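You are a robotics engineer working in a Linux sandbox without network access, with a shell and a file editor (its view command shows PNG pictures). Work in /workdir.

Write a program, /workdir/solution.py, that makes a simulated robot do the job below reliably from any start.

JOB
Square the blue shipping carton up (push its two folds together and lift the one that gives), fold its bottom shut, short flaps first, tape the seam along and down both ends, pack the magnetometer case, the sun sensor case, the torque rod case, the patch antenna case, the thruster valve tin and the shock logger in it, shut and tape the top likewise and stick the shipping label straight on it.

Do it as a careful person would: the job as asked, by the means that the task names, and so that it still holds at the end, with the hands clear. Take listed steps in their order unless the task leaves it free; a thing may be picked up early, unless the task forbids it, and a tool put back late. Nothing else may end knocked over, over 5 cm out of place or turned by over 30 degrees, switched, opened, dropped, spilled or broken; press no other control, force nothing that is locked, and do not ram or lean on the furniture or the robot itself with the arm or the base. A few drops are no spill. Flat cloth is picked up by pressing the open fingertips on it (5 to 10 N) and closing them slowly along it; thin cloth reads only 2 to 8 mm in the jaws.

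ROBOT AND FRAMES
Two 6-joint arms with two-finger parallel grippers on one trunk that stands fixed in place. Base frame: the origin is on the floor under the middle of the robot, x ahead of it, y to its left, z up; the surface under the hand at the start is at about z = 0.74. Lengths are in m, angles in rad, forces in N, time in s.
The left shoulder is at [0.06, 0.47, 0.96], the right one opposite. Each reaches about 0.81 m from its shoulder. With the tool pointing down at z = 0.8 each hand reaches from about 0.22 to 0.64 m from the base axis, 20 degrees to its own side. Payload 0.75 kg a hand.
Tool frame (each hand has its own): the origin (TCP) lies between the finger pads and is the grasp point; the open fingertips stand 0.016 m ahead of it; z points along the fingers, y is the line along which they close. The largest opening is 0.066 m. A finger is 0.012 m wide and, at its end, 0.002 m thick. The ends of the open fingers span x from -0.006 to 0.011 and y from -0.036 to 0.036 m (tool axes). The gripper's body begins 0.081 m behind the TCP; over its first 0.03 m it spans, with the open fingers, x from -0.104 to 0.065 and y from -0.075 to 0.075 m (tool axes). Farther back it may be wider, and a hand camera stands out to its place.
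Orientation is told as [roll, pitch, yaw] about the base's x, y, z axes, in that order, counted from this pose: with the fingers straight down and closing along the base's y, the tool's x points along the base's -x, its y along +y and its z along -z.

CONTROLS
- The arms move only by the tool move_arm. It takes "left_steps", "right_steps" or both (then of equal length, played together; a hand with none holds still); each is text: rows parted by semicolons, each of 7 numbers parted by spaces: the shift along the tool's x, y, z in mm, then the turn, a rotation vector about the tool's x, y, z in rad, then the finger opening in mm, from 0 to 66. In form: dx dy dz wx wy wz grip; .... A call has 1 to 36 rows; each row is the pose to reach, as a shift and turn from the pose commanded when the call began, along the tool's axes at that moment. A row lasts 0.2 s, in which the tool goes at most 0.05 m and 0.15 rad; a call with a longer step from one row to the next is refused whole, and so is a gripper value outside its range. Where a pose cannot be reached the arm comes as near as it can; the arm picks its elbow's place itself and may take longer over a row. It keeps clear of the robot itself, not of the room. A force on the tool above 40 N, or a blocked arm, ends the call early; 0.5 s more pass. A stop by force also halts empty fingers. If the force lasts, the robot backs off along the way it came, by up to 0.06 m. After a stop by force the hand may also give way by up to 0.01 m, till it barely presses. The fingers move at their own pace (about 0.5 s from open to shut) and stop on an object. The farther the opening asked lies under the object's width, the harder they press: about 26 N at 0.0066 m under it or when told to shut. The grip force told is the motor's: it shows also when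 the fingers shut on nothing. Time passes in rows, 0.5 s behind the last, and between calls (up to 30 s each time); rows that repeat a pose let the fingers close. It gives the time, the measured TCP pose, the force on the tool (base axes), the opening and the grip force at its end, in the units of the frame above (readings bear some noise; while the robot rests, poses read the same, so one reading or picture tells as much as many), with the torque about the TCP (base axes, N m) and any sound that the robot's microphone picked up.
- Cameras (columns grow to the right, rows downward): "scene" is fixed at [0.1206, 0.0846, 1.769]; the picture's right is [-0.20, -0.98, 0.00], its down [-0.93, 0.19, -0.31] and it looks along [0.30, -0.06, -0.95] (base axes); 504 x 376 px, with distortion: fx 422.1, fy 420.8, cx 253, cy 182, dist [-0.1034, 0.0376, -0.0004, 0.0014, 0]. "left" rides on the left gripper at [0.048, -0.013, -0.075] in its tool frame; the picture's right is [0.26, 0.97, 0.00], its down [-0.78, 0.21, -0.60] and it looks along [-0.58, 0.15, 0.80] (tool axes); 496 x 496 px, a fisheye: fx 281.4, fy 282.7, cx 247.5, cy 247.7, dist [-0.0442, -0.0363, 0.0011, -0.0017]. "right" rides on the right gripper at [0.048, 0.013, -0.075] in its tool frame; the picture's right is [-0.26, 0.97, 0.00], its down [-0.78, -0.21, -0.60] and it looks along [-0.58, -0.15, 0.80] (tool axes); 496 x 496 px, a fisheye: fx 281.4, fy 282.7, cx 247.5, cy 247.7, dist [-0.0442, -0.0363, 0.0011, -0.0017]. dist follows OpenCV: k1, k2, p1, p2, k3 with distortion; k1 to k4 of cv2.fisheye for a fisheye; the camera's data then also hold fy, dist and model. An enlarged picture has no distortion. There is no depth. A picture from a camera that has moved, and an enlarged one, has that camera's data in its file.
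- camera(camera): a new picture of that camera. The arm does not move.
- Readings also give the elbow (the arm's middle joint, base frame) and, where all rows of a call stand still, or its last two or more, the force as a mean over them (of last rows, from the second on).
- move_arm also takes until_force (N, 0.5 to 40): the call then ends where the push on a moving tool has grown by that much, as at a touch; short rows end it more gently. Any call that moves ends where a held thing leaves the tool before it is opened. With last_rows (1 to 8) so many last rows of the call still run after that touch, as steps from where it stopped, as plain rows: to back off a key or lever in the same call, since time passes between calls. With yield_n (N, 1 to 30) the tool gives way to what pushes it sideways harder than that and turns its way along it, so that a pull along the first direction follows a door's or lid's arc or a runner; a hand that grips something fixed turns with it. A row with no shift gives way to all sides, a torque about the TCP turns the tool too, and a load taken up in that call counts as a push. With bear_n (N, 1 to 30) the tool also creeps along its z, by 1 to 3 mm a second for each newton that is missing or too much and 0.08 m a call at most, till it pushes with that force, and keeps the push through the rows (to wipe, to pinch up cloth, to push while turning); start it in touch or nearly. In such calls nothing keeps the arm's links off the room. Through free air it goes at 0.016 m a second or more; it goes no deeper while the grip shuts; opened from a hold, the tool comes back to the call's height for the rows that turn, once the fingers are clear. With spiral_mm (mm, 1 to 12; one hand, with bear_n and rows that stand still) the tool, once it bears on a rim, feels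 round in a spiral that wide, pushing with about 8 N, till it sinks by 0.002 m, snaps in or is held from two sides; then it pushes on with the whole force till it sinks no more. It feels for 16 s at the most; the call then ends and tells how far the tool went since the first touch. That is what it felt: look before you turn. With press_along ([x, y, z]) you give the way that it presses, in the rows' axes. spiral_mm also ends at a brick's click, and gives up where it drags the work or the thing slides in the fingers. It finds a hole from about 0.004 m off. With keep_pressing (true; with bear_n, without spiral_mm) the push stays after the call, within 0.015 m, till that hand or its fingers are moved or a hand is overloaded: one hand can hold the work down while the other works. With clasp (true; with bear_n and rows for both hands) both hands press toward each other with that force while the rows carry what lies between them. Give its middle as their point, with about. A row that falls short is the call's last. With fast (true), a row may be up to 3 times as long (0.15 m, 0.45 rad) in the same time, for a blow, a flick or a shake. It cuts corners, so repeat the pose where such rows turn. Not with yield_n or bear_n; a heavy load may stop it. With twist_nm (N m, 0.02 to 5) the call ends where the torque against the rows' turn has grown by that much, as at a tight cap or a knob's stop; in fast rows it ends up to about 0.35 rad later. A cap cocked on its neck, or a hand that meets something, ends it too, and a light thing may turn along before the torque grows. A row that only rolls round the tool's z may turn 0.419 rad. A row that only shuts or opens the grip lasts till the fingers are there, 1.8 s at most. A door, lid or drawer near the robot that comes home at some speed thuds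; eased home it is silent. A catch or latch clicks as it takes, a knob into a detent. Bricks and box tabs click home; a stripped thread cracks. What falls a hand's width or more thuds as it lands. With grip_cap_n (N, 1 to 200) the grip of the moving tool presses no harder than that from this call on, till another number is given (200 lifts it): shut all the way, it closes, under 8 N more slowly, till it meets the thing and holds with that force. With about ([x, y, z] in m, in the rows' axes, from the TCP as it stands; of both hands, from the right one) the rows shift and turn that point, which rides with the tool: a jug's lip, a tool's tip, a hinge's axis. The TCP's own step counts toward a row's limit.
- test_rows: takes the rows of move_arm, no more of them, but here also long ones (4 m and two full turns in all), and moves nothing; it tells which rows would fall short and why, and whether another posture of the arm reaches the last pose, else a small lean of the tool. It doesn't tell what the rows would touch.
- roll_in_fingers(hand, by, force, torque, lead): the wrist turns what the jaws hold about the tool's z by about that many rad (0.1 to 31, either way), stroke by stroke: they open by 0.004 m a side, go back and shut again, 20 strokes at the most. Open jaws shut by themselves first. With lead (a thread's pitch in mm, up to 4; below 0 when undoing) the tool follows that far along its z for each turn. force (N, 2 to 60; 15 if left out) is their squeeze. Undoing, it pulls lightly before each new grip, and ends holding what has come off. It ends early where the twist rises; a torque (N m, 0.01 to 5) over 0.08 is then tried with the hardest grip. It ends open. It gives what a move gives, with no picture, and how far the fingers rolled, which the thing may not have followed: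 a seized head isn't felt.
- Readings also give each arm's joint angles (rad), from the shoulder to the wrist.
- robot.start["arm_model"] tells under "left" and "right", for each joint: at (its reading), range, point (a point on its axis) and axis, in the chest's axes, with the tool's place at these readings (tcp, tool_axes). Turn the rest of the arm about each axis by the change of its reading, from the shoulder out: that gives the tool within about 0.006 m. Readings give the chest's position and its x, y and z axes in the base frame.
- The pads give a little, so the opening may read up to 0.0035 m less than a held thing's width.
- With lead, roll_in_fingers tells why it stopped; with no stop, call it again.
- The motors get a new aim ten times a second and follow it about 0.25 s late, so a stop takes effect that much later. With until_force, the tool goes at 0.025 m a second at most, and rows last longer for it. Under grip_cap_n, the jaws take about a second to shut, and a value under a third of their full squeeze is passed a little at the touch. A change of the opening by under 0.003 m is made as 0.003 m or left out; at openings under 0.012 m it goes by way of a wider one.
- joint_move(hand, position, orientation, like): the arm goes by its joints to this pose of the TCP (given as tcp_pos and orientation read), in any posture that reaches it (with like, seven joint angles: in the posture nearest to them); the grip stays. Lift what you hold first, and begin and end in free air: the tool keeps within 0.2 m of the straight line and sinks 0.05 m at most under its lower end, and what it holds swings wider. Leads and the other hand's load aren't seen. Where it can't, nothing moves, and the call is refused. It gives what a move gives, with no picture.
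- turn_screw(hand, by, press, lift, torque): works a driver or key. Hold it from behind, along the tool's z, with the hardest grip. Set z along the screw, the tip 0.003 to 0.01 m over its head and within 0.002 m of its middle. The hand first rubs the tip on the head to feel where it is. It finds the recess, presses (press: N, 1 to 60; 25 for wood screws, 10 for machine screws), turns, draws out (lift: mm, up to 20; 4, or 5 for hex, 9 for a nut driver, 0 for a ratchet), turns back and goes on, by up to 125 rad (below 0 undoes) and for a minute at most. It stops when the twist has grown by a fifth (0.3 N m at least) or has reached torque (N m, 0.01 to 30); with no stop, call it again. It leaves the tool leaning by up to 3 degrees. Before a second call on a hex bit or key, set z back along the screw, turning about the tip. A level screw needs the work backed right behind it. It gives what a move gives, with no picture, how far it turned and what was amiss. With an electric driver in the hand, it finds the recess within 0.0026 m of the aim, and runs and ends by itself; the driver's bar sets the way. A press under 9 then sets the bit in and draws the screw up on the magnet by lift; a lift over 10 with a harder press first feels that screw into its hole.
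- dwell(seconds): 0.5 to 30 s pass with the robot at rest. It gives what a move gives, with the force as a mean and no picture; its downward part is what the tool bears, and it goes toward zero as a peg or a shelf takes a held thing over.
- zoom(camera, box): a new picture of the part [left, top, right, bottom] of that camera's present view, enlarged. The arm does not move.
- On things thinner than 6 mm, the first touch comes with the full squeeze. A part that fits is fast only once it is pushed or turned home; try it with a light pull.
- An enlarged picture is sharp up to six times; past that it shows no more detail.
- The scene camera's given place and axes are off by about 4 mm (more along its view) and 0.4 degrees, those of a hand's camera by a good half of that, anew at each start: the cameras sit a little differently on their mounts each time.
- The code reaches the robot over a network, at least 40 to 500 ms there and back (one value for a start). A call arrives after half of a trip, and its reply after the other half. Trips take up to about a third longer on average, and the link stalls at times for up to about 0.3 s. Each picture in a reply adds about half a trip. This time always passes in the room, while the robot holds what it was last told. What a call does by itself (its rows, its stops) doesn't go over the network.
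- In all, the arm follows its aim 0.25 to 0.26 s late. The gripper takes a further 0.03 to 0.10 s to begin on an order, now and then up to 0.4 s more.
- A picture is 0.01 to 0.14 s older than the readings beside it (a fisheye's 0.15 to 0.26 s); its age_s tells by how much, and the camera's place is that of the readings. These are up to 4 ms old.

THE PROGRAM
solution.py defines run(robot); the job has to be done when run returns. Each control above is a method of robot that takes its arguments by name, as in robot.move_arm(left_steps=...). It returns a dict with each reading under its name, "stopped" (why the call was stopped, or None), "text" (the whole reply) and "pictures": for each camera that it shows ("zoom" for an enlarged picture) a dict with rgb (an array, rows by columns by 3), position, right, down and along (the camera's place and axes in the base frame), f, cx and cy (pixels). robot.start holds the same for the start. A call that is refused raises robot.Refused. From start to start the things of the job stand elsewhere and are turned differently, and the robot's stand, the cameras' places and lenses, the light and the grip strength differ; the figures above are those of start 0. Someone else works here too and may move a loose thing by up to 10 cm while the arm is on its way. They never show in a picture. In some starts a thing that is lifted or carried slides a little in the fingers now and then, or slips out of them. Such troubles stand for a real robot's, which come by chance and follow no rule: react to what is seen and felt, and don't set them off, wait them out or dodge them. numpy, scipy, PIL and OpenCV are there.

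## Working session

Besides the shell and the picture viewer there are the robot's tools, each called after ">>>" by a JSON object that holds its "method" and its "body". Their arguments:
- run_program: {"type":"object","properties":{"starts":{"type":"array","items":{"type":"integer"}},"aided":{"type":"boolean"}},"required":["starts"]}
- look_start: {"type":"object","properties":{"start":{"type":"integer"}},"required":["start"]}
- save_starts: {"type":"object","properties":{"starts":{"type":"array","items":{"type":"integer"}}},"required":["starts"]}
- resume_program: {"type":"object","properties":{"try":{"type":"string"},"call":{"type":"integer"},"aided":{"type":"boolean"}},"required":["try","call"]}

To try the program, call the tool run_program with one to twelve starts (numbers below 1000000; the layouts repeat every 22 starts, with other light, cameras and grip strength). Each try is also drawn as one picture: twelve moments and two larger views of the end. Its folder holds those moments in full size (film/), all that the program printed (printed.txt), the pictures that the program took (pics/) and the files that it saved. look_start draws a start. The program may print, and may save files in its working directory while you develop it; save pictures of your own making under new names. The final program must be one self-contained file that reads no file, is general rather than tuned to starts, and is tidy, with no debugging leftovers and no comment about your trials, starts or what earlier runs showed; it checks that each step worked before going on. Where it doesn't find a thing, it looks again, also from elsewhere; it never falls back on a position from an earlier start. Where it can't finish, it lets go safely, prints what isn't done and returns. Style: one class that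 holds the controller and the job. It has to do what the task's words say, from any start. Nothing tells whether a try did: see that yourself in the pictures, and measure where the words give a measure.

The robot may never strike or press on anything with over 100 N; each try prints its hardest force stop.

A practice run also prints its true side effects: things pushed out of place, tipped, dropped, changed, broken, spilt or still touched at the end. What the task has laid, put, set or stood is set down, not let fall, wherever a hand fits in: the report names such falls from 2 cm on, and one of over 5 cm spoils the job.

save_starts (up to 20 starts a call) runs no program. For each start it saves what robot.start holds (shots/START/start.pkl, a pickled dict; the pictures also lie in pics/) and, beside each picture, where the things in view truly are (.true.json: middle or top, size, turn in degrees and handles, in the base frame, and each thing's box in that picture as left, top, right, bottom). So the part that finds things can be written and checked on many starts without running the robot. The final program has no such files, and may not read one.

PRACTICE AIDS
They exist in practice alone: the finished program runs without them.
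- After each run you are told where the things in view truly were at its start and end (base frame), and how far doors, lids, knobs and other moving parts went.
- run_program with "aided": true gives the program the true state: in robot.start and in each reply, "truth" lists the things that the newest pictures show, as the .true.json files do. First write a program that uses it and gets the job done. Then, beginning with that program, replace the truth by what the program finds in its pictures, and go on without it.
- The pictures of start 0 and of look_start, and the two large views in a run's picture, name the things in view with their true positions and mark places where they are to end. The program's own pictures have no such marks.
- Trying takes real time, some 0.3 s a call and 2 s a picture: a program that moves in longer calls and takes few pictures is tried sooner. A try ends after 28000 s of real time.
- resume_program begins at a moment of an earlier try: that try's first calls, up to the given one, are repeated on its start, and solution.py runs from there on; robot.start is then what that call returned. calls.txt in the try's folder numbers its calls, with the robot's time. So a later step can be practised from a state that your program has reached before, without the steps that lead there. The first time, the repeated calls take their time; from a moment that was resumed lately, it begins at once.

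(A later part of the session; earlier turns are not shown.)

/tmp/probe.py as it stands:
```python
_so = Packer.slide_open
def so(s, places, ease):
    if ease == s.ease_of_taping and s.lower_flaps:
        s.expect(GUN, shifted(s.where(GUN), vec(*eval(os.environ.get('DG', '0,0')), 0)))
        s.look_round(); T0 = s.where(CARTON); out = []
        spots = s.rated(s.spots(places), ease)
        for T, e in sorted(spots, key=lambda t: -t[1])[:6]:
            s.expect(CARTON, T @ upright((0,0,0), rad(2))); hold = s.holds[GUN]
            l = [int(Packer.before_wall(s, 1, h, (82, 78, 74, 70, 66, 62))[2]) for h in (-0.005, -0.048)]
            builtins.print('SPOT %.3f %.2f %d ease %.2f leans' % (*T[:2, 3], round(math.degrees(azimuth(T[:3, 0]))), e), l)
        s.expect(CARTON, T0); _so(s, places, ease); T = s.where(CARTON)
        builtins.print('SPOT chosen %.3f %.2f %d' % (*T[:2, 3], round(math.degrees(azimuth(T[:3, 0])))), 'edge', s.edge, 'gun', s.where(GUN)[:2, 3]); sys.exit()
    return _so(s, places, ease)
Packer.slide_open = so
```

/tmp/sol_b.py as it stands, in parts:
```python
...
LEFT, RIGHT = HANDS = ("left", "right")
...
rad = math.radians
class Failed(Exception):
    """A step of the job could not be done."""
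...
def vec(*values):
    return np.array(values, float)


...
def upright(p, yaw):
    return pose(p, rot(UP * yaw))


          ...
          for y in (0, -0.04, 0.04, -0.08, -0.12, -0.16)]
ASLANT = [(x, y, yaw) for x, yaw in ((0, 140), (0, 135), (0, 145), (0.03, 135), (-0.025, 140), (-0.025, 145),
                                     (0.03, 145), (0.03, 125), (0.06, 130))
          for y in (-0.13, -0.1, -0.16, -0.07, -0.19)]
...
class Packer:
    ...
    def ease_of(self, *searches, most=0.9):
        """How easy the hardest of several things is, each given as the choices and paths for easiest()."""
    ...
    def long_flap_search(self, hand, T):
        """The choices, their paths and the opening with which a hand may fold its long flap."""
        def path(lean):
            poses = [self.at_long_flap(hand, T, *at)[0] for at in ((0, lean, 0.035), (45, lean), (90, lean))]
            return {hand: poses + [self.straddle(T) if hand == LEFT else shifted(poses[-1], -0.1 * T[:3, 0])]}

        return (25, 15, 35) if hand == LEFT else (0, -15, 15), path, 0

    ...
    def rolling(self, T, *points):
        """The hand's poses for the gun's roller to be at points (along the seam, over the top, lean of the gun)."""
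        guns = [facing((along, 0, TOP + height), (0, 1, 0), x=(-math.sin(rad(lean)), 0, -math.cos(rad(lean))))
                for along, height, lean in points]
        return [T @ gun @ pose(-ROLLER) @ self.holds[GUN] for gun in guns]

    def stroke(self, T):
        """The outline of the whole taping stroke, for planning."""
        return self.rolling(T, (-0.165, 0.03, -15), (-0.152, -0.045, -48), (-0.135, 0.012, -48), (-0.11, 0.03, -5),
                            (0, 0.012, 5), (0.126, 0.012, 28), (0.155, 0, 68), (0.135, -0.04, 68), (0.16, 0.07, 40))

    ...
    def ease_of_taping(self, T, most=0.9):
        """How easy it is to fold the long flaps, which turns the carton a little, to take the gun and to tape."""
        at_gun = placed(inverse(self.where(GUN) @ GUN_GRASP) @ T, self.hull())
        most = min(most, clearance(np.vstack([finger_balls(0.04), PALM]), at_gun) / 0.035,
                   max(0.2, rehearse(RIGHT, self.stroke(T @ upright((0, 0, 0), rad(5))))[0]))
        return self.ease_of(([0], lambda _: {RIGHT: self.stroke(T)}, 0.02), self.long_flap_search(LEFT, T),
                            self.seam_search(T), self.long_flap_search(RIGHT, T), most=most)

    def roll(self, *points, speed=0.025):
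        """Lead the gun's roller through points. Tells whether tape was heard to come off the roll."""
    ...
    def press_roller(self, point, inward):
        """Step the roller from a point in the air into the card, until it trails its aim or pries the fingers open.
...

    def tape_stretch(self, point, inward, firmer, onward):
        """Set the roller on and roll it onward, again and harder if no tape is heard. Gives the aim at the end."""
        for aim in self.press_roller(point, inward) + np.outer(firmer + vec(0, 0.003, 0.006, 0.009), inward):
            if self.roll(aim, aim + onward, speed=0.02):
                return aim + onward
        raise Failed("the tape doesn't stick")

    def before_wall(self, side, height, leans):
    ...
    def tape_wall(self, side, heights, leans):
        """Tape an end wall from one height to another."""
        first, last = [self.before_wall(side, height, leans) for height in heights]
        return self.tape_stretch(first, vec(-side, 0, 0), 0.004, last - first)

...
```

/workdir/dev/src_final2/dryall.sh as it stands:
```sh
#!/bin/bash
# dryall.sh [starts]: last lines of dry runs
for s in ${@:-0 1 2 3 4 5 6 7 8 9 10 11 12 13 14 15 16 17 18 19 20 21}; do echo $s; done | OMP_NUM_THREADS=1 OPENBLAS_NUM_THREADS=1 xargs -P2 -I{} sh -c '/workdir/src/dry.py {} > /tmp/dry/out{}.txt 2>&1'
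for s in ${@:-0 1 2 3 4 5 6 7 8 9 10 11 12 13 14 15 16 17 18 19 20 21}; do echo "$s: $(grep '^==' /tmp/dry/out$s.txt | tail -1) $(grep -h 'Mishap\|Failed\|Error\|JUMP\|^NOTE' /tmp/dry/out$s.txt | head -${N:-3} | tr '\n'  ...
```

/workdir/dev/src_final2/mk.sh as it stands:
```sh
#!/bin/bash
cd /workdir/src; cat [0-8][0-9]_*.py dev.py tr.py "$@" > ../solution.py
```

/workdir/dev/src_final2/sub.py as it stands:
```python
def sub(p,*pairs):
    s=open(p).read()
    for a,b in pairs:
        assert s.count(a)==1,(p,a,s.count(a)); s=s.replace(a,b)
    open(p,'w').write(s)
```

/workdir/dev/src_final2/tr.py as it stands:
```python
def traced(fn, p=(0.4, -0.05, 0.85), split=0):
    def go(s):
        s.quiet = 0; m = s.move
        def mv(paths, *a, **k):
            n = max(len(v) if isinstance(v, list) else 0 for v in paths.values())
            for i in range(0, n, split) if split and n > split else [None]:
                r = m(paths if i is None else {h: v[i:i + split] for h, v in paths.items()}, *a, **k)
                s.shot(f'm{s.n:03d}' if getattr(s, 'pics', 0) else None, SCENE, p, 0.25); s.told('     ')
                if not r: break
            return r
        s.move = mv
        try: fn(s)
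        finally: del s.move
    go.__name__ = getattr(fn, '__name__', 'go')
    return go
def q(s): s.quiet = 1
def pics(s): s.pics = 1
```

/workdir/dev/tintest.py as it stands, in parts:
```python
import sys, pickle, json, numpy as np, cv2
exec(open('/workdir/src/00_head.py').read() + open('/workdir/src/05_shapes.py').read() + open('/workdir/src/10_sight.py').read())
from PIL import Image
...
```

```bash
cd /workdir; grep -A16 -m1 "^LEAN \[ 0.155 -0.005" runs/162_start231/log.txt | sed 's/| l .*| r/| r/' | cut -c1-130;  awk '/^== 14/{f=1} f' runs/160_start227/log.txt | grep -A17 -m1 "^LEAN \[ 0.155 -0.005" | sed 's/| l .*| r/| r/' | cut -c1-130
cd src; PYTHONPATH=. python3 - <<'E'
from sub import sub
sub('05_shapes.py', ('''(-0.025, 140), (-0.025, 145),
                                     (0.03, 145), (0.03, 125), (0.06, 130))''', '''(-0.01, 143), (-0.025, 140),
                                     (-0.025, 145), (0.03, 145), (0.03, 125), (0.06, 130))'''))
sub('65_tape.py', ('''        return self.ease_of(([0], lambda _: {RIGHT: self.stroke(T)}, 0.02), self.long_flap_search(LEFT, T),
''', '''        if self.lower_flaps:  # over the platform, the hand needs room to lead the gun squarely to the left wall
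            square = self.rolling(T @ upright((0, 0, 0), rad(2.5)), (0.155, -0.005, 78), (0.135, -0.01, 78))
            most = min(most, 0.4 + self.ease_of(([0], lambda _: {RIGHT: square}, 0.02)))
        return self.ease_of(([0], lambda _: {RIGHT: self.stroke(T)}, 0.02), self.long_flap_search(LEFT, T),
'''))
E
cat [0-8][0-9]_*.py dev.py tr.py y.py /tmp/probe.py > /tmp/sol_b.py; DG=-0.012,-0.008 SOL=/tmp/sol_b.py N=4 ./dryall.sh 2 11 14 0 >/dev/null; for s in 2 11 14 0; do echo "-- $s"; grep -h "^SPOT\|Error" /tmp/dry/out$s.txt; done
```

```text
LEAN [ 0.155 -0.005 66.   ]
LEAN [ 0.155 -0.048 66.   ]
[254] t=607 mv | r [0.064 0.074 1.029] e[-2  0 -1] F[ 4 -9 -6] g21.8/21
  [256] fit tape right 0.76 [0.101 0.035 1.022] -38.1  [ 0.1  0.3 -0.1 -0.5  1.1  2.9]
[257] t=611 mv | r [0.069 0.07  1.027] e[-2  1 -3] F[-4 10 -4] g21.8/21
[258] t=613 mv | r [0.082 0.062 1.027] e[-1  1 -3] F[-4 10 -5] g21.8/21
[259] t=614 mv | r [0.083 0.06  1.027] e[-2  1 -3] F[-4 10 -4] g21.8/20
[260] t=615 mv | r [0.084 0.059 1.027] e[-3  1 -3] F[-5 10 -4] g21.8/21
[261] t=616 mv | r [0.085 0.058 1.028] e[-4  2 -3] F[-5 10 -5] g22.0/21
[262] t=617 mv | r [0.087 0.056 1.028] e[-5  1 -2] F[-5 11 -5] g22.3/21
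[263] t=620 mv | r [0.092 0.053 0.985] e[-4  1 -2] F[-2  2 -2] g22.9/21
[264] t=625 mv | r [0.094 0.051 0.986] e[-4  1 -1] F[-4  4 -1] g23.3/21
      <265 rip>
[265] t=630 mv | r [0.095 0.05  0.986] e[-5  2 -1] F[-4  3 -1] g23.5/21
[266] t=635 mv | r [0.093 0.054 1.028] e[-2  2  0] F[ 1  0 -7] g23.5/21
      <267 snap>
[267] t=638 mv | r [0.112 0.04  1.166] e[-1  1  0] F[ 0  2 -8] g23.4/20
LEAN [ 0.155 -0.005 78.   ]
LEAN [ 0.155 -0.048 66.   ]
[587] t=1454 mv | r [0.097 0.09  0.909] e[0 2 0] F[ 3 -6 -2] g21.8/20
  [589] fit tape right 0.64 [0.124 0.05  0.914] -42.7  [-1.8 -0.  -0.1  4.5 -2.6  0.8]
[590] t=1458 mv | r [0.102 0.086 0.908] e[ 0  1 -2] F[-4 10 -8] g21.8/21
[591] t=1460 mv | r [0.113 0.077 0.907] e[ 0  1 -3] F[-3 10 -7] g21.8/21
[592] t=1461 mv | r [0.115 0.075 0.908] e[-1  1 -2] F[-5 10 -8] g21.8/21
[593] t=1462 mv | r [0.115 0.074 0.909] e[-3  2 -1] F[-5 10 -8] g21.8/21
[594] t=1463 mv | r [0.116 0.073 0.91 ] e[-5  2  0] F[-6 11 -8] g21.9/21
      <595 rip>
[595] t=1464 mv | r [0.116 0.072 0.909] e[-6  3 -1] F[-7 11 -7] g21.9/21
[596] t=1466 mv | r [0.117 0.07  0.91 ] e[-8  4  0] F[-8 11 -8] g22.1/22
      <597 rip>
[597] t=1467 mv | r [0.119 0.068 0.91 ] e[-8  4  0] F[-6 11 -7] g22.4/21
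      <598 rip>
[598] t=1472 mv | r [0.14  0.053 0.903] e[-4  2  1] F[-4  9 -6] g23.0/21
[599] t=1476 mv | r [0.139 0.056 0.941] e[0 1 0] F[ 0  0 -8] g23.0/22
      <600 snap>
-- 2
SPOT 0.340 -0.10 143 ease 0.81 leans [78, 66]
SPOT 0.350 -0.10 140 ease 0.59 leans [74, 66]
SPOT 0.340 -0.13 143 ease 0.51 leans [78, 66]
SPOT 0.325 -0.13 140 ease 0.46 leans [78, 66]
SPOT 0.350 -0.13 140 ease 0.44 leans [78, 66]
SPOT 0.325 -0.10 140 ease 0.42 leans [70, 66]
SPOT chosen 0.340 -0.10 143 edge 0.2440000000000001 gun [ 0.431 -0.349]
-- 11
SPOT 0.340 -0.10 143 ease 0.81 leans [78, 66]
SPOT 0.325 -0.13 140 ease 0.81 leans [78, 66]
SPOT 0.340 -0.13 143 ease 0.80 leans [78, 66]
SPOT 0.350 -0.13 140 ease 0.79 leans [78, 66]
SPOT 0.325 -0.16 140 ease 0.79 leans [78, 66]
SPOT 0.350 -0.10 140 ease 0.59 leans [74, 66]
SPOT chosen 0.350 -0.13 140 edge 0.18200000000000005 gun [ 0.476 -0.349]
-- 14
SPOT 0.325 -0.07 145 ease 0.40 leans [70, 66]
SPOT 0.340 -0.07 143 ease 0.30 leans [70, 66]
SPOT 0.350 -0.10 145 ease 0.29 leans [78, 66]
SPOT 0.325 -0.10 145 ease 0.25 leans [70, 66]
SPOT 0.340 -0.10 143 ease 0.23 leans [78, 66]
SPOT 0.350 -0.07 145 ease 0.22 leans [74, 66]
SPOT chosen 0.325 -0.07 145 edge 0.2480000000000001 gun [ 0.422 -0.313]
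-- 0
SPOT 0.350 -0.16 135 ease 0.81 leans [78, 66]
SPOT 0.340 -0.10 143 ease 0.81 leans [78, 66]
SPOT 0.325 -0.19 140 ease 0.81 leans [78, 66]
SPOT 0.380 -0.16 135 ease 0.81 leans [78, 66]
SPOT 0.325 -0.13 140 ease 0.81 leans [78, 66]
SPOT 0.325 -0.16 140 ease 0.81 leans [78, 66]
SPOT chosen 0.350 -0.13 140 edge 0.20200000000000007 gun [ 0.408 -0.42 ]
```

```bash
cd /workdir; grep -n "heard" src/[0-8]*.py; for d in runs/160_start* runs/162_start* runs/158_start* runs/157_start*; do [ -f $d/log.txt ] && awk -v d=$(basename $d) '/^== [0-9]/{st=$2} /<[0-9]+ snap, .*rip/{s=$0; getline; sub(/\| l .*\| r/,"r"); gsub(/ +/," ",s); print d, "step", st, s, substr($0,1,70)}' $d/log.txt; done | cut -c1-150
```

```text
src/30_motion.py:6:        self.robot, self.reading, self.heard, self.stopped = robot, robot.start, [], None
src/30_motion.py:39:        self.heard += re.findall(r"\b(?:rip|snap|thud)\b", reply["text"])
src/65_tape.py:230:        """Lead the gun's roller through points. Tells whether tape was heard to come off the roll."""
src/65_tape.py:236:        self.heard.clear()
src/65_tape.py:239:        return "rip" in self.heard
src/65_tape.py:260:        """Set the roller on and roll it onward, again and harder if no tape is heard. Gives the aim at the end."""
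160_start1061 step 14  <517 snap, rip> [517] t=1222 mv r [ 0.59  -0.317  0.913] e[ 5 -8  1] F[ 3 -2 -8] g22.4
160_start156 step 14  <499 snap, rip> [499] t=1205 mv r [ 0.578 -0.261  0.911] e[ 5 -7  0] F[ 2 -2 -7] g22.9
160_start156 step 14  <530 snap, rip> [530] t=1288 mv r [0.096 0.058 0.915] e[-6  5 14] F[-5  1  9] g23.2/22
160_start156 step 15  <587 snap, rip> [587] t=1442 mv r [ 0.587 -0.26   0.912] e[ 5 -7  0] F[ 2 -2 -8] g22.6
160_start175 step 14  <555 snap, rip> [555] t=1499 mv r [ 0.583 -0.314  0.912] e[ 5 -9  0] F[ 5 -4 -8] g23.1
160_start198 step 14  <513 snap, rip> [514] t=1248 mv r [ 0.499 -0.232  1.051] e[2 0 0] F[ 8  1 -3] g21.7/22
160_start208 step 14  <549 snap, rip> [549] t=1427 mv r [ 0.587 -0.317  0.91 ] e[ 4 -7 -1] F[ 4 -3 -7] g22.9
160_start214 step 14  <524 snap, rip> [524] t=1306 mv r [ 0.587 -0.316  0.912] e[ 4 -8  0] F[ 3 -2 -8] g22.7
160_start215 step 14  <558 snap, rip> [558] t=1365 mv r [ 0.583 -0.315  0.908] e[  6 -10  -2] F[ 2 -3 -8] g2
160_start216 step 14  <516 snap, rip> [516] t=1292 mv r [ 0.59  -0.315  0.91 ] e[ 7 -9 -1] F[ 4 -3 -8] g21.8
160_start217 step 14  <502 snap, rip> [502] t=1267 mv r [ 0.582 -0.305  0.892] e[ 4 -8  0] F[14 -4 -6] g21.6
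160_start217 step 14  <503 snap, rip> [503] t=1269 mv r [ 0.588 -0.312  0.912] e[  5 -11   0] F[-5 -3 -4] g2
160_start218 step 14  <547 snap, rip> [547] t=1287 mv r [ 0.579 -0.308  0.905] e[ 5 -8  1] F[11 -4 -6] g21.7
160_start218 step 14  <549 snap, rip, rip> [549] t=1292 mv r [ 0.588 -0.317  0.912] e[  6 -11   0] F[-3 -3 -3] g2
160_start227 step 14  <567 snap, rip, rip> [567] t=1380 mv r [ 0.581 -0.313  0.908] e[ 5 -8 -2] F[-5 -3 -4] g23.3
162_start209 step 14  <535 snap, rip> [535] t=1397 mv r [ 0.583 -0.3    0.907] e[  6 -10  -4] F[ 5 -3 -8] g2
162_start212 step 14  <514 snap, rip> [514] t=1268 mv r [ 0.577 -0.244  0.912] e[ 5 -7  0] F[ 3 -1 -7] g22.3
162_start222 step 14  <489 snap, rip> [489] t=1154 mv r [ 0.581 -0.266  0.91 ] e[ 6 -9 -2] F[ 4 -2 -8] g22.1
162_start222 step 14  <520 snap, rip> [520] t=1241 mv r [0.102 0.056 0.94 ] e[4 0 1] F[ 2  0 -6] g21.6/30
162_start231 step 14  <560 snap, rip> [560] t=1331 mv r [ 0.572 -0.299  0.909] e[ 5 -7 -2] F[ 4 -2 -8] g23.2
162_start231 step 14  <588 snap, rip> [588] t=1412 mv r [0.095 0.037 0.908] e[-5  4  7] F[-3  2  4] g22.7/20
162_start231 step 15  <674 snap, rip> [674] t=1652 mv r [0.098 0.035 0.906] e[-3  4  6] F[-4  3  3] g22.8/21
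162_start231 step 15  <768 snap, rip> [768] t=1913 mv r [0.096 0.034 0.909] e[-3  4  6] F[-2  1  3] g23.0/21
162_start231 step 15  <862 snap, rip> [862] t=2175 mv r [0.089 0.027 0.91 ] e[-3  5  6] F[-2  0  4] g23.2/21
162_start231 step 15  <926 snap, rip> [926] t=2349 mv r [ 0.585 -0.293  0.91 ] e[ 4 -6 -2] F[ 4 -1 -9] g23.2
162_start231 step 15  <957 snap, rip, snap, rip, snap, rip> [957] t=2439 mv r [0.103 0.029 0.907] e[-5  5  5] F[-3  3  4] g23.4/21
```

```bash
cd /workdir/src; PYTHONPATH=. python3 - <<'E'
from sub import sub
sub('65_tape.py', ('''    def tape_stretch(self, point, inward, firmer, onward):
        """Set the roller on and roll it onward, again and harder if no tape is heard. Gives the aim at the end."""
        for aim in self.press_roller(point, inward) + np.outer(firmer + vec(0, 0.003, 0.006, 0.009), inward):
            if self.roll(aim, aim + onward, speed=0.02):
                return aim + onward
        raise Failed("the tape doesn't stick")
''', '''    def tape_stretch(self, point, inward, firmer, onward, unbroken=False):
        """Set the roller on and roll it onward, again and harder if no tape is heard. Gives the aim at the end.

        Where the strip is to go on unbroken, it also rolls again if the tape is heard to part before it sticks.
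        """
        stuck = False
        for aim in self.press_roller(point, inward) + np.outer(firmer + vec(0, 0.003, 0.006, 0.009), inward):
            if self.roll(aim, aim + onward, speed=0.02):
                stuck = True
                if not unbroken or self.heard[:1] != ["snap"]:
                    break
        if not stuck:
            raise Failed("the tape doesn't stick")
        return aim + onward
'''), ('''vec(-side, 0, 0), 0.004, last - first)''', '''vec(-side, 0, 0), 0.004, last - first, unbroken=side > 0)'''))
E
./mk.sh y.py; cp ../solution.py /tmp/sol_b.py; SOL=/tmp/sol_b.py N=4 ./dryall.sh 2 14 7 12 13 15
cat [0-8][0-9]_*.py > ../solution.py; cd ..; python3 -m py_compile solution.py && awk 'length>120' solution.py | wc -l; diff dev/final2.py solution.py; cp solution.py dev/final3.py; md5sum solution.py
```

```text
2: == 18 see that the label is straight NOTE 0.35,0.00,90  NOTE 0.32,-0.10,145  NOTE 0.35,0.00,90  NOTE 0.34,-0.10,143   dry end 2 1264.5
14: == 18 see that the label is straight NOTE 0.35,0.00,90  NOTE 0.32,-0.07,145  NOTE 0.35,0.00,90  NOTE 0.32,-0.07,145   dry end 14 1320.
7: == 18 see that the label is straight NOTE 0.35,0.00,90  NOTE 0.32,-0.13,140  NOTE 0.42,0.04,90  NOTE 0.35,-0.13,140   dry end 7 1342.4
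12: == 18 see that the label is straight NOTE 0.35,0.00,90  NOTE 0.32,-0.13,140  NOTE 0.35,0.04,90  NOTE 0.35,-0.13,140   dry end 12 1309.
13: == 18 see that the label is straight NOTE 0.35,0.00,90  NOTE 0.35,-0.16,135  NOTE 0.35,-0.04,90  NOTE 0.35,-0.13,140   dry end 13 1435.
15: == 18 see that the label is straight NOTE 0.35,0.00,90  NOTE 0.32,-0.13,140  NOTE 0.35,0.00,90  NOTE 0.35,-0.13,140   dry end 15 1280.
0
317,318c317,318
< ASLANT = [(x, y, yaw) for x, yaw in ((0, 140), (0, 135), (0, 145), (0.03, 135), (-0.025, 140), (-0.025, 145),
<                                      (0.03, 145), (0.03, 125), (0.06, 130))
---
> ASLANT = [(x, y, yaw) for x, yaw in ((0, 140), (0, 135), (0, 145), (0.03, 135), (-0.01, 143), (-0.025, 140),
>                                      (-0.025, 145), (0.03, 145), (0.03, 125), (0.06, 130))
1984a1985,1987
>         if self.lower_flaps:  # over the platform, the hand needs room to lead the gun squarely to the left wall
>             square = self.rolling(T @ upright((0, 0, 0), rad(2.5)), (0.155, -0.005, 78), (0.135, -0.01, 78))
>             most = min(most, 0.4 + self.ease_of(([0], lambda _: {RIGHT: square}, 0.02)))
2018,2019c2021,2026
<     def tape_stretch(self, point, inward, firmer, onward):
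<         """Set the roller on and roll it onward, again and harder if no tape is heard. Gives the aim at the end."""
---
>     def tape_stretch(self, point, inward, firmer, onward, unbroken=False):
>         """Set the roller on and roll it onward, again and harder if no tape is heard. Gives the aim at the end.
> 
>         Where the strip is to go on unbroken, it also rolls again if the tape is heard to part before it sticks.
>         """
>         stuck = False
2022,2023c2029,2034
<                 return aim + onward
<         raise Failed("the tape doesn't stick")
---
>                 stuck = True
>                 if not unbroken or self.heard[:1] != ["snap"]:
>                     break
>         if not stuck:
>             raise Failed("the tape doesn't stick")
>         return aim + onward
2041c2052
<         return self.tape_stretch(first, vec(-side, 0, 0), 0.004, last - first)
---
>         return self.tape_stretch(first, vec(-side, 0, 0), 0.004, last - first, unbroken=side > 0)
957fed1a5cbeec5dda5f10ee8f19eed8  solution.py
```

```bash
cd /workdir; md5sum solution.py dev/final3.py; ls runs | tail -3
```

```text
957fed1a5cbeec5dda5f10ee8f19eed8  solution.py
957fed1a5cbeec5dda5f10ee8f19eed8  dev/final3.py
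162_start212
162_start222
162_start231
```

>>> {"method": "run_program", "body": {"starts": [231,232,233,234,235,236,237,238,239,244,249,253]}}

```text
start 231: the program ran to its end; ended at 1469 s after 611 calls; force stops 0; side effects: none; picture: runs/163_start231/film.png
truly, at the start (base frame, m): blue shipping carton middle [0.359, 0.024, 0.742], turned -90.0 degrees; magnetometer case middle [0.535, 0.258, 0.754], turned 8.0 degrees; blue shipping carton inside top [0.315, 0.024, 0.828], turned -90.0 degrees; sun sensor case middle [0.304, 0.269, 0.753], turned 49.0 degrees; torque rod case middle [0.592, 0.075, 0.754], turned -15.0 degrees; patch antenna case middle [0.317, 0.369, 0.751], turned -156.0 degrees; thruster valve tin middle [0.58, 0.157, 0.756], turned 120.0 degrees; shock logger middle [0.413, 0.256, 0.75], turned 60.0 degrees; shipping label middle [0.75, -0.351, 0.815], turned -60.0 degrees; blue shipping carton back bottom flap middle [0.265, -0.146, 0.752], turned to 0.0 degrees (shut 90.0, open 0.0); blue shipping carton back wall middle [0.359, -0.146, 0.752], turned to 178.0 degrees (shut 90.0, open 0.0); blue shipping carton front bottom flap middle [0.265, 0.024, 0.742], turned to 0.0 degrees (shut 90.0, open 0.0); blue shipping carton left bottom flap middle [0.269, 0.059, 0.749], turned to 0.0 degrees (shut 90.0, open 0.0); blue shipping carton left wall middle [0.359, 0.059, 0.749], turned to 2.0 degrees (shut 90.0, open 0.0); blue shipping carton back top flap middle [0.453, -0.147, 0.752], turned to 0.0 degrees (shut 90.0, open 0.0); blue shipping carton front top flap middle [0.453, 0.023, 0.742], turned to 0.0 degrees (shut 90.0, open 0.0)
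truly, at the end (base frame, m): blue shipping carton middle [0.406, -0.064, 0.792], turned -39.0 degrees; magnetometer case middle [0.432, -0.152, 0.761], turned 138.0 degrees; blue shipping carton inside top [0.352, -0.132, 0.748], turned -39.0 degrees; sun sensor case middle [0.371, -0.097, 0.758], turned -39.0 degrees; patch antenna case middle [0.311, -0.051, 0.758], turned 57.0 degrees; thruster valve tin middle [0.31, -0.148, 0.762], turned 169.0 degrees; shock logger middle [0.269, -0.108, 0.757], turned -37.0 degrees; shipping label middle [0.323, -0.164, 0.846], turned 53.0 degrees
truly, parts that move: blue shipping carton back bottom flap turns from 90 (shut) to 0 (open) degrees: 0 at the start, -0.2 to 90.3 on the way, 90 at the end; blue shipping carton back wall turns from 90 (shut) to 0 (open) degrees: 178 at the start, 45 to 178 on the way, 89.3 at the end; blue shipping carton front bottom flap turns from 90 (shut) to 0 (open) degrees: 0 at the start, -0.2 to 90.3 on the way, 90 at the end; blue shipping carton left bottom flap turns from 90 (shut) to 0 (open) degrees: 0 at the start, 0 to 149.9 on the way, 89.7 at the end; blue shipping carton left wall turns from 90 (shut) to 0 (open) degrees: 2 at the start, 2 to 92.1 on the way, 90.7 at the end; blue shipping carton back top flap turns from 90 (shut) to 0 (open) degrees: 0 at the start, -0.2 to 90.3 on the way, 89.9 at the end; blue shipping carton front top flap turns from 90 (shut) to 0 (open) degrees: 0 at the start, -0.1 to 90.3 on the way, 90.2 at the end; blue shipping carton left top flap turns from 90 (shut) to 0 (open) degrees: 0 at the start, 0 to 143.6 on the way, 89.9 at the end
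The carton is packed, taped and labelled.

start 232: the program ran to its end; ended at 1465 s after 614 calls; force stops 0; side effects: none; picture: runs/163_start232/film.png
truly, at the start (base frame, m): blue shipping carton middle [0.42, 0.055, 0.742], turned -90.0 degrees; magnetometer case middle [0.663, 0.275, 0.754], turned -92.0 degrees; blue shipping carton inside top [0.375, 0.055, 0.828], turned -90.0 degrees; sun sensor case middle [0.514, 0.262, 0.753], turned -75.0 degrees; torque rod case middle [0.603, 0.081, 0.754], turned 78.0 degrees; patch antenna case middle [0.407, 0.405, 0.751], turned 53.0 degrees; thruster valve tin middle [0.539, 0.415, 0.756], turned -114.0 degrees; shock logger middle [0.29, 0.425, 0.75], turned 98.0 degrees; shipping label middle [0.685, -0.35, 0.815], turned -90.0 degrees; blue shipping carton front bottom flap middle [0.326, 0.055, 0.742], turned to 0.0 degrees (shut 90.0, open 0.0); blue shipping carton back bottom flap middle [0.326, -0.115, 0.752], turned to 0.0 degrees (shut 90.0, open 0.0); blue shipping carton left bottom flap middle [0.33, 0.09, 0.749], turned to 0.0 degrees (shut 90.0, open 0.0); blue shipping carton left wall middle [0.42, 0.09, 0.749], turned to 2.0 degrees (shut 90.0, open 0.0); blue shipping carton back wall middle [0.42, -0.115, 0.752], turned to 178.0 degrees (shut 90.0, open 0.0); blue shipping carton left top flap middle [0.51, 0.09, 0.749], turned to 0.0 degrees (shut 90.0, open 0.0); blue shipping carton front top flap middle [0.514, 0.055, 0.742], turned to 0.0 degrees (shut 90.0, open 0.0)
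truly, at the end (base frame, m): blue shipping carton middle [0.398, -0.064, 0.792], turned -36.0 degrees; magnetometer case middle [0.426, -0.147, 0.761], turned -41.0 degrees; blue shipping carton inside top [0.347, -0.134, 0.748], turned -36.0 degrees; sun sensor case middle [0.378, -0.089, 0.756], turned 142.0 degrees; patch antenna case middle [0.301, -0.053, 0.758], turned -30.0 degrees; thruster valve tin middle [0.312, -0.156, 0.761], turned 118.0 degrees; shock logger middle [0.261, -0.112, 0.757], turned -42.0 degrees; shipping label middle [0.314, -0.159, 0.846], turned 55.0 degrees
truly, parts that move: blue shipping carton front bottom flap turns from 90 (shut) to 0 (open) degrees: 0 at the start, -0.1 to 90.4 on the way, 90 at the end; blue shipping carton back bottom flap turns from 90 (shut) to 0 (open) degrees: 0 at the start, -1 to 90.3 on the way, 90 at the end; blue shipping carton left bottom flap turns from 90 (shut) to 0 (open) degrees: 0 at the start, 0 to 150.3 on the way, 89.8 at the end; blue shipping carton left wall turns from 90 (shut) to 0 (open) degrees: 2 at the start, 2 to 96.5 on the way, 90.9 at the end; blue shipping carton back wall turns from 90 (shut) to 0 (open) degrees: 178 at the start, 45 to 178 on the way, 89.1 at the end; blue shipping carton left top flap turns from 90 (shut) to 0 (open) degrees: 0 at the start, 0 to 143.6 on the way, 89.9 at the end; blue shipping carton front top flap turns from 90 (shut) to 0 (open) degrees: 0 at the start, -0.4 to 90.3 on the way, 90.2 at the end; blue shipping carton back top flap turns from 90 (shut) to 0 (open) degrees: 0 at the start, -1.1 to 90.3 on the way, 90 at the end
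The carton is packed, taped and labelled.

start 233: the program ran to its end; ended at 1539 s after 652 calls; force stops 0; side effects: none; picture: runs/163_start233/film.png
truly, at the start (base frame, m): blue shipping carton middle [0.42, -0.145, 0.742], turned -90.0 degrees; magnetometer case middle [0.44, 0.094, 0.754], turned -1.0 degrees; blue shipping carton inside top [0.375, -0.145, 0.828], turned -90.0 degrees; sun sensor case middle [0.282, 0.02, 0.753], turned 94.0 degrees; torque rod case middle [0.677, -0.176, 0.754], turned 80.0 degrees; patch antenna case middle [0.598, -0.082, 0.751], turned 155.0 degrees; thruster valve tin middle [0.552, 0.23, 0.756], turned 157.0 degrees; shock logger middle [0.469, 0.225, 0.75], turned 51.0 degrees; shipping label middle [0.685, -0.55, 0.815], turned -90.0 degrees; blue shipping carton back bottom flap middle [0.326, -0.315, 0.752], turned to 0.0 degrees (shut 90.0, open 0.0); blue shipping carton back wall middle [0.42, -0.315, 0.752], turned to 178.0 degrees (shut 90.0, open 0.0); blue shipping carton front bottom flap middle [0.326, -0.145, 0.742], turned to 0.0 degrees (shut 90.0, open 0.0); blue shipping carton left bottom flap middle [0.33, -0.11, 0.749], turned to 0.0 degrees (shut 90.0, open 0.0); blue shipping carton left wall middle [0.42, -0.11, 0.749], turned to 2.0 degrees (shut 90.0, open 0.0); blue shipping carton back top flap middle [0.514, -0.315, 0.752], turned to 0.0 degrees (shut 90.0, open 0.0); blue shipping carton front top flap middle [0.514, -0.145, 0.742], turned to 0.0 degrees (shut 90.0, open 0.0)
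truly, at the end (base frame, m): blue shipping carton middle [0.401, -0.065, 0.792], turned -38.0 degrees; magnetometer case middle [0.431, -0.15, 0.761], turned -42.0 degrees; blue shipping carton inside top [0.348, -0.133, 0.748], turned -38.0 degrees; sun sensor case middle [0.369, -0.099, 0.758], turned -40.0 degrees; torque rod case middle [0.374, -0.203, 0.761], turned 146.0 degrees; thruster valve tin middle [0.318, -0.156, 0.759], turned -20.0 degrees; shock logger middle [0.267, -0.108, 0.757], turned -40.0 degrees; shipping label middle [0.318, -0.161, 0.845], turned 52.0 degrees; red tape gun middle [0.429, -0.569, 0.769], turned 6.0 degrees
truly, parts that move: blue shipping carton back bottom flap turns from 90 (shut) to 0 (open) degrees: 0 at the start, -1.4 to 90.3 on the way, 90 at the end; blue shipping carton back wall turns from 90 (shut) to 0 (open) degrees: 178 at the start, 45 to 178 on the way, 89.2 at the end; blue shipping carton front bottom flap turns from 90 (shut) to 0 (open) degrees: 0 at the start, -0.5 to 90.3 on the way, 90 at the end; blue shipping carton left bottom flap turns from 90 (shut) to 0 (open) degrees: 0 at the start, 0 to 148.1 on the way, 89.7 at the end; blue shipping carton left wall turns from 90 (shut) to 0 (open) degrees: 2 at the start, 2 to 92.1 on the way, 90.8 at the end; blue shipping carton back top flap turns from 90 (shut) to 0 (open) degrees: 0 at the start, -1.7 to 90.3 on the way, 90 at the end; blue shipping carton front top flap turns from 90 (shut) to 0 (open) degrees: 0 at the start, -1.4 to 90.3 on the way, 90.2 at the end; blue shipping carton left top flap turns from 90 (shut) to 0 (open) degrees: 0 at the start, 0 to 143.6 on the way, 89.9 at the end
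The carton is packed, taped and labelled.

start 234: the program ran to its end; ended at 1421 s after 589 calls; force stops 0; side effects: none; picture: runs/163_start234/film.png
truly, at the start (base frame, m): blue shipping carton middle [0.348, 0.043, 0.742], turned -75.0 degrees; magnetometer case middle [0.558, 0.055, 0.754], turned -70.0 degrees; blue shipping carton inside top [0.305, 0.031, 0.828], turned -75.0 degrees; sun sensor case middle [0.383, 0.255, 0.753], turned -149.0 degrees; torque rod case middle [0.477, 0.344, 0.754], turned 107.0 degrees; patch antenna case middle [0.612, 0.171, 0.751], turned -87.0 degrees; thruster valve tin middle [0.632, 0.355, 0.756], turned 150.0 degrees; shock logger middle [0.368, 0.363, 0.75], turned -15.0 degrees; shipping label middle [0.734, -0.352, 0.815], turned -64.0 degrees; blue shipping carton left top flap middle [0.426, 0.1, 0.749], turned to 0.0 degrees (shut 90.0, open 0.0); blue shipping carton back bottom flap middle [0.301, -0.145, 0.752], turned to 0.0 degrees (shut 90.0, open 0.0); blue shipping carton front bottom flap middle [0.257, 0.019, 0.742], turned to 0.0 degrees (shut 90.0, open 0.0); blue shipping carton left bottom flap middle [0.252, 0.054, 0.749], turned to 0.0 degrees (shut 90.0, open 0.0); blue shipping carton back wall middle [0.391, -0.121, 0.752], turned to 178.0 degrees (shut 90.0, open 0.0); blue shipping carton left wall middle [0.339, 0.077, 0.749], turned to 2.0 degrees (shut 90.0, open 0.0); blue shipping carton front top flap middle [0.438, 0.067, 0.742], turned to 0.0 degrees (shut 90.0, open 0.0)
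truly, at the end (base frame, m): blue shipping carton middle [0.377, -0.003, 0.792], turned -34.0 degrees; magnetometer case middle [0.412, -0.086, 0.761], turned -33.0 degrees; sun sensor case middle [0.347, -0.035, 0.758], turned 145.0 degrees; torque rod case middle [0.359, -0.138, 0.761], turned 148.0 degrees; thruster valve tin middle [0.297, -0.096, 0.761], turned 20.0 degrees; shock logger middle [0.241, -0.052, 0.757], turned -39.0 degrees; shipping label middle [0.302, -0.107, 0.846], turned 56.0 degrees
truly, parts that move: blue shipping carton left top flap turns from 90 (shut) to 0 (open) degrees: 0 at the start, 0 to 143.6 on the way, 89.9 at the end; blue shipping carton back bottom flap turns from 90 (shut) to 0 (open) degrees: 0 at the start, -0.6 to 90.3 on the way, 90 at the end; blue shipping carton front bottom flap turns from 90 (shut) to 0 (open) degrees: 0 at the start, 0 to 90.3 on the way, 90 at the end; blue shipping carton left bottom flap turns from 90 (shut) to 0 (open) degrees: 0 at the start, 0 to 149.3 on the way, 89.7 at the end; blue shipping carton back wall turns from 90 (shut) to 0 (open) degrees: 178 at the start, 45 to 178 on the way, 89.2 at the end; blue shipping carton left wall turns from 90 (shut) to 0 (open) degrees: 2 at the start, 2 to 96.8 on the way, 90.8 at the end; blue shipping carton front top flap turns from 90 (shut) to 0 (open) degrees: 0 at the start, 0 to 90.3 on the way, 90.2 at the end; blue shipping carton back top flap turns from 90 (shut) to 0 (open) degrees: 0 at the start, -2 to 90.3 on the way, 90 at the end
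The carton is packed, taped and labelled.

start 235: the program ran to its end; ended at 700 s after 413 calls; force stops 0; side effects: ship carton front bottom is still touched; picture: runs/163_start235/film.png
truly, at the start (base frame, m): blue shipping carton middle [0.405, 0.02, 0.742], turned -92.0 degrees; magnetometer case middle [0.405, 0.212, 0.754], turned -92.0 degrees; blue shipping carton inside top [0.36, 0.021, 0.828], turned -92.0 degrees; sun sensor case middle [0.32, 0.284, 0.753], turned -23.0 degrees; torque rod case middle [0.588, 0.131, 0.754], turned -102.0 degrees; patch antenna case middle [0.434, 0.302, 0.751], turned -161.0 degrees; thruster valve tin middle [0.581, 0.307, 0.756], turned -88.0 degrees; shock logger middle [0.387, 0.394, 0.75], turned 103.0 degrees; shipping label middle [0.674, -0.364, 0.815], turned -60.0 degrees; blue shipping carton front bottom flap middle [0.311, 0.022, 0.742], turned to 0.0 degrees (shut 90.0, open 0.0); blue shipping carton back bottom flap middle [0.306, -0.147, 0.752], turned to 0.0 degrees (shut 90.0, open 0.0); blue shipping carton back wall middle [0.4, -0.15, 0.752], turned to 178.0 degrees (shut 90.0, open 0.0); blue shipping carton left bottom flap middle [0.316, 0.057, 0.749], turned to 0.0 degrees (shut 90.0, open 0.0); blue shipping carton left wall middle [0.406, 0.055, 0.749], turned to 2.0 degrees (shut 90.0, open 0.0); blue shipping carton front top flap middle [0.499, 0.017, 0.742], turned to 0.0 degrees (shut 90.0, open 0.0); blue shipping carton back top flap middle [0.493, -0.153, 0.752], turned to 0.0 degrees (shut 90.0, open 0.0)
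truly, at the end (base frame, m): blue shipping carton middle [0.272, 0.004, 0.792], turned -90.0 degrees; magnetometer case middle [0.405, 0.212, 0.754], turned -92.0 degrees; sun sensor case middle [0.32, 0.284, 0.753], turned -23.0 degrees; torque rod case middle [0.588, 0.131, 0.754], turned -102.0 degrees; patch antenna case middle [0.434, 0.302, 0.751], turned -161.0 degrees; thruster valve tin middle [0.581, 0.307, 0.756], turned -88.0 degrees; shock logger middle [0.387, 0.394, 0.75], turned 103.0 degrees; shipping label middle [0.674, -0.364, 0.815], turned -60.0 degrees
truly, parts that move: blue shipping carton front bottom flap turns from 90 (shut) to 0 (open) degrees: 0 at the start, 0 to 7.4 on the way, 2.2 at the end; blue shipping carton back bottom flap turns from 90 (shut) to 0 (open) degrees: 0 at the start, 0 to 4.8 on the way, 1.6 at the end; blue shipping carton back wall turns from 90 (shut) to 0 (open) degrees: 178 at the start, 45 to 178 on the way, 108.2 at the end; blue shipping carton left bottom flap turns from 90 (shut) to 0 (open) degrees: 0 at the start, 0 to 0 on the way, 0 at the end; blue shipping carton left wall turns from 90 (shut) to 0 (open) degrees: 2 at the start, 2 to 91.8 on the way, 71.8 at the end; blue shipping carton front top flap turns from 90 (shut) to 0 (open) degrees: 0 at the start, 0 to 3.3 on the way, 2 at the end; blue shipping carton back top flap turns from 90 (shut) to 0 (open) degrees: 0 at the start, 0 to 0.1 on the way, 0.1 at the end; blue shipping carton left top flap turns from 90 (shut) to 0 (open) degrees: 0 at the start, 0 to 1.1 on the way, 0.7 at the end
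Mishap: the carton is nowhere to be seen.
Mishap: the carton is nowhere to be seen.
Mishap: the carton is nowhere to be seen.
Mishap: the carton is nowhere to be seen.
Not done: stand it bottom up; shut and tape its bottom; put the gun down and check the tape; turn the carton over; pack the magnetometer case; pack the sun sensor case; pack the torque rod case; pack the patch antenna case; pack the thruster valve tin; pack the shock logger; shut and tape the top; put the gun back and check the tape; lay the label on; press its end on; see that the label is straight.

start 236: the program ran to its end; ended at 1774 s after 629 calls; force stops 0; side effects: none; picture: runs/163_start236/film.png
truly, at the start (base frame, m): blue shipping carton middle [0.419, -0.099, 0.742], turned -82.0 degrees; magnetometer case middle [0.435, 0.313, 0.754], turned -99.0 degrees; blue shipping carton inside top [0.375, -0.105, 0.828], turned -82.0 degrees; sun sensor case middle [0.38, 0.136, 0.753], turned -87.0 degrees; torque rod case middle [0.483, 0.124, 0.754], turned 68.0 degrees; patch antenna case middle [0.617, -0.072, 0.751], turned 44.0 degrees; thruster valve tin middle [0.297, 0.206, 0.756], turned -136.0 degrees; shock logger middle [0.641, 0.111, 0.75], turned 110.0 degrees; shipping label middle [0.647, -0.507, 0.815], turned -89.0 degrees; blue shipping carton front bottom flap middle [0.326, -0.111, 0.742], turned to 0.0 degrees (shut 90.0, open 0.0); blue shipping carton left bottom flap middle [0.325, -0.076, 0.749], turned to 0.0 degrees (shut 90.0, open 0.0); blue shipping carton left wall middle [0.414, -0.064, 0.749], turned to 2.0 degrees (shut 90.0, open 0.0); blue shipping carton back bottom flap middle [0.348, -0.279, 0.752], turned to 0.0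 degrees (shut 90.0, open 0.0); blue shipping carton back wall middle [0.441, -0.267, 0.752], turned to 178.0 degrees (shut 90.0, open 0.0); blue shipping carton left top flap middle [0.503, -0.052, 0.749], turned to 0.0 degrees (shut 90.0, open 0.0); blue shipping carton front top flap middle [0.512, -0.086, 0.742], turned to 0.0 degrees (shut 90.0, open 0.0)
truly, at the end (base frame, m): blue shipping carton middle [0.403, -0.057, 0.792], turned -37.0 degrees; magnetometer case middle [0.431, -0.139, 0.761], turned -41.0 degrees; blue shipping carton inside top [0.351, -0.126, 0.748], turned -37.0 degrees; sun sensor case middle [0.369, -0.089, 0.758], turned 143.0 degrees; torque rod case middle [0.381, -0.191, 0.761], turned 149.0 degrees; thruster valve tin middle [0.317, -0.152, 0.759], turned 52.0 degrees; shock logger middle [0.266, -0.103, 0.757], turned -32.0 degrees; shipping label middle [0.323, -0.154, 0.845], turned 53.0 degrees; red tape gun middle [0.417, -0.59, 0.769], turned 7.0 degrees
truly, parts that move: blue shipping carton front bottom flap turns from 90 (shut) to 0 (open) degrees: 0 at the start, -0.3 to 90.3 on the way, 90 at the end; blue shipping carton left bottom flap turns from 90 (shut) to 0 (open) degrees: 0 at the start, 0 to 150.3 on the way, 89.7 at the end; blue shipping carton left wall turns from 90 (shut) to 0 (open) degrees: 2 at the start, 2 to 92.1 on the way, 90.7 at the end; blue shipping carton back bottom flap turns from 90 (shut) to 0 (open) degrees: 0 at the start, 0 to 90.3 on the way, 90 at the end; blue shipping carton back wall turns from 90 (shut) to 0 (open) degrees: 178 at the start, 45 to 178 on the way, 89.3 at the end; blue shipping carton left top flap turns from 90 (shut) to 0 (open) degrees: 0 at the start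, 0 to 143.6 on the way, 89.8 at the end; blue shipping carton front top flap turns from 90 (shut) to 0 (open) degrees: 0 at the start, 0 to 90.3 on the way, 90 at the end; blue shipping carton back top flap turns from 90 (shut) to 0 (open) degrees: 0 at the start, -2.2 to 90.3 on the way, 90 at the end
The carton is packed, taped and labelled.

start 237: the program ran to its end; ended at 1504 s after 652 calls; force stops 0; side effects: none; picture: runs/163_start237/film.png
truly, at the start (base frame, m): blue shipping carton middle [0.501, -0.066, 0.742], turned -78.0 degrees; magnetometer case middle [0.482, 0.399, 0.754], turned 148.0 degrees; blue shipping carton inside top [0.457, -0.075, 0.828], turned -78.0 degrees; sun sensor case middle [0.303, 0.098, 0.753], turned -88.0 degrees; torque rod case middle [0.502, 0.192, 0.754], turned 58.0 degrees; patch antenna case middle [0.373, 0.236, 0.751], turned 124.0 degrees; thruster valve tin middle [0.568, 0.302, 0.756], turned -62.0 degrees; shock logger middle [0.382, 0.395, 0.75], turned -60.0 degrees; shipping label middle [0.682, -0.435, 0.815], turned -72.0 degrees; blue shipping carton left bottom flap middle [0.406, -0.051, 0.749], turned to 0.0 degrees (shut 90.0, open 0.0); blue shipping carton front bottom flap middle [0.409, -0.086, 0.742], turned to 0.0 degrees (shut 90.0, open 0.0); blue shipping carton left wall middle [0.494, -0.032, 0.749], turned to 2.0 degrees (shut 90.0, open 0.0); blue shipping carton back bottom flap middle [0.444, -0.252, 0.752], turned to 0.0 degrees (shut 90.0, open 0.0); blue shipping carton back wall middle [0.536, -0.232, 0.752], turned to 178.0 degrees (shut 90.0, open 0.0); blue shipping carton left top flap middle [0.582, -0.013, 0.749], turned to 0.0 degrees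 (shut 90.0, open 0.0)
truly, at the end (base frame, m): blue shipping carton middle [0.406, -0.064, 0.792], turned -38.0 degrees; magnetometer case middle [0.431, -0.147, 0.761], turned 138.0 degrees; blue shipping carton inside top [0.353, -0.132, 0.748], turned -38.0 degrees; sun sensor case middle [0.371, -0.095, 0.758], turned 142.0 degrees; torque rod case middle [0.38, -0.193, 0.761], turned 147.0 degrees; patch antenna case middle [0.309, -0.045, 0.758], turned 53.0 degrees; thruster valve tin middle [0.316, -0.15, 0.761], turned 167.0 degrees; shock logger middle [0.269, -0.106, 0.757], turned 138.0 degrees; shipping label middle [0.321, -0.16, 0.845], turned 52.0 degrees; red tape gun middle [0.444, -0.492, 0.769], turned 34.0 degrees
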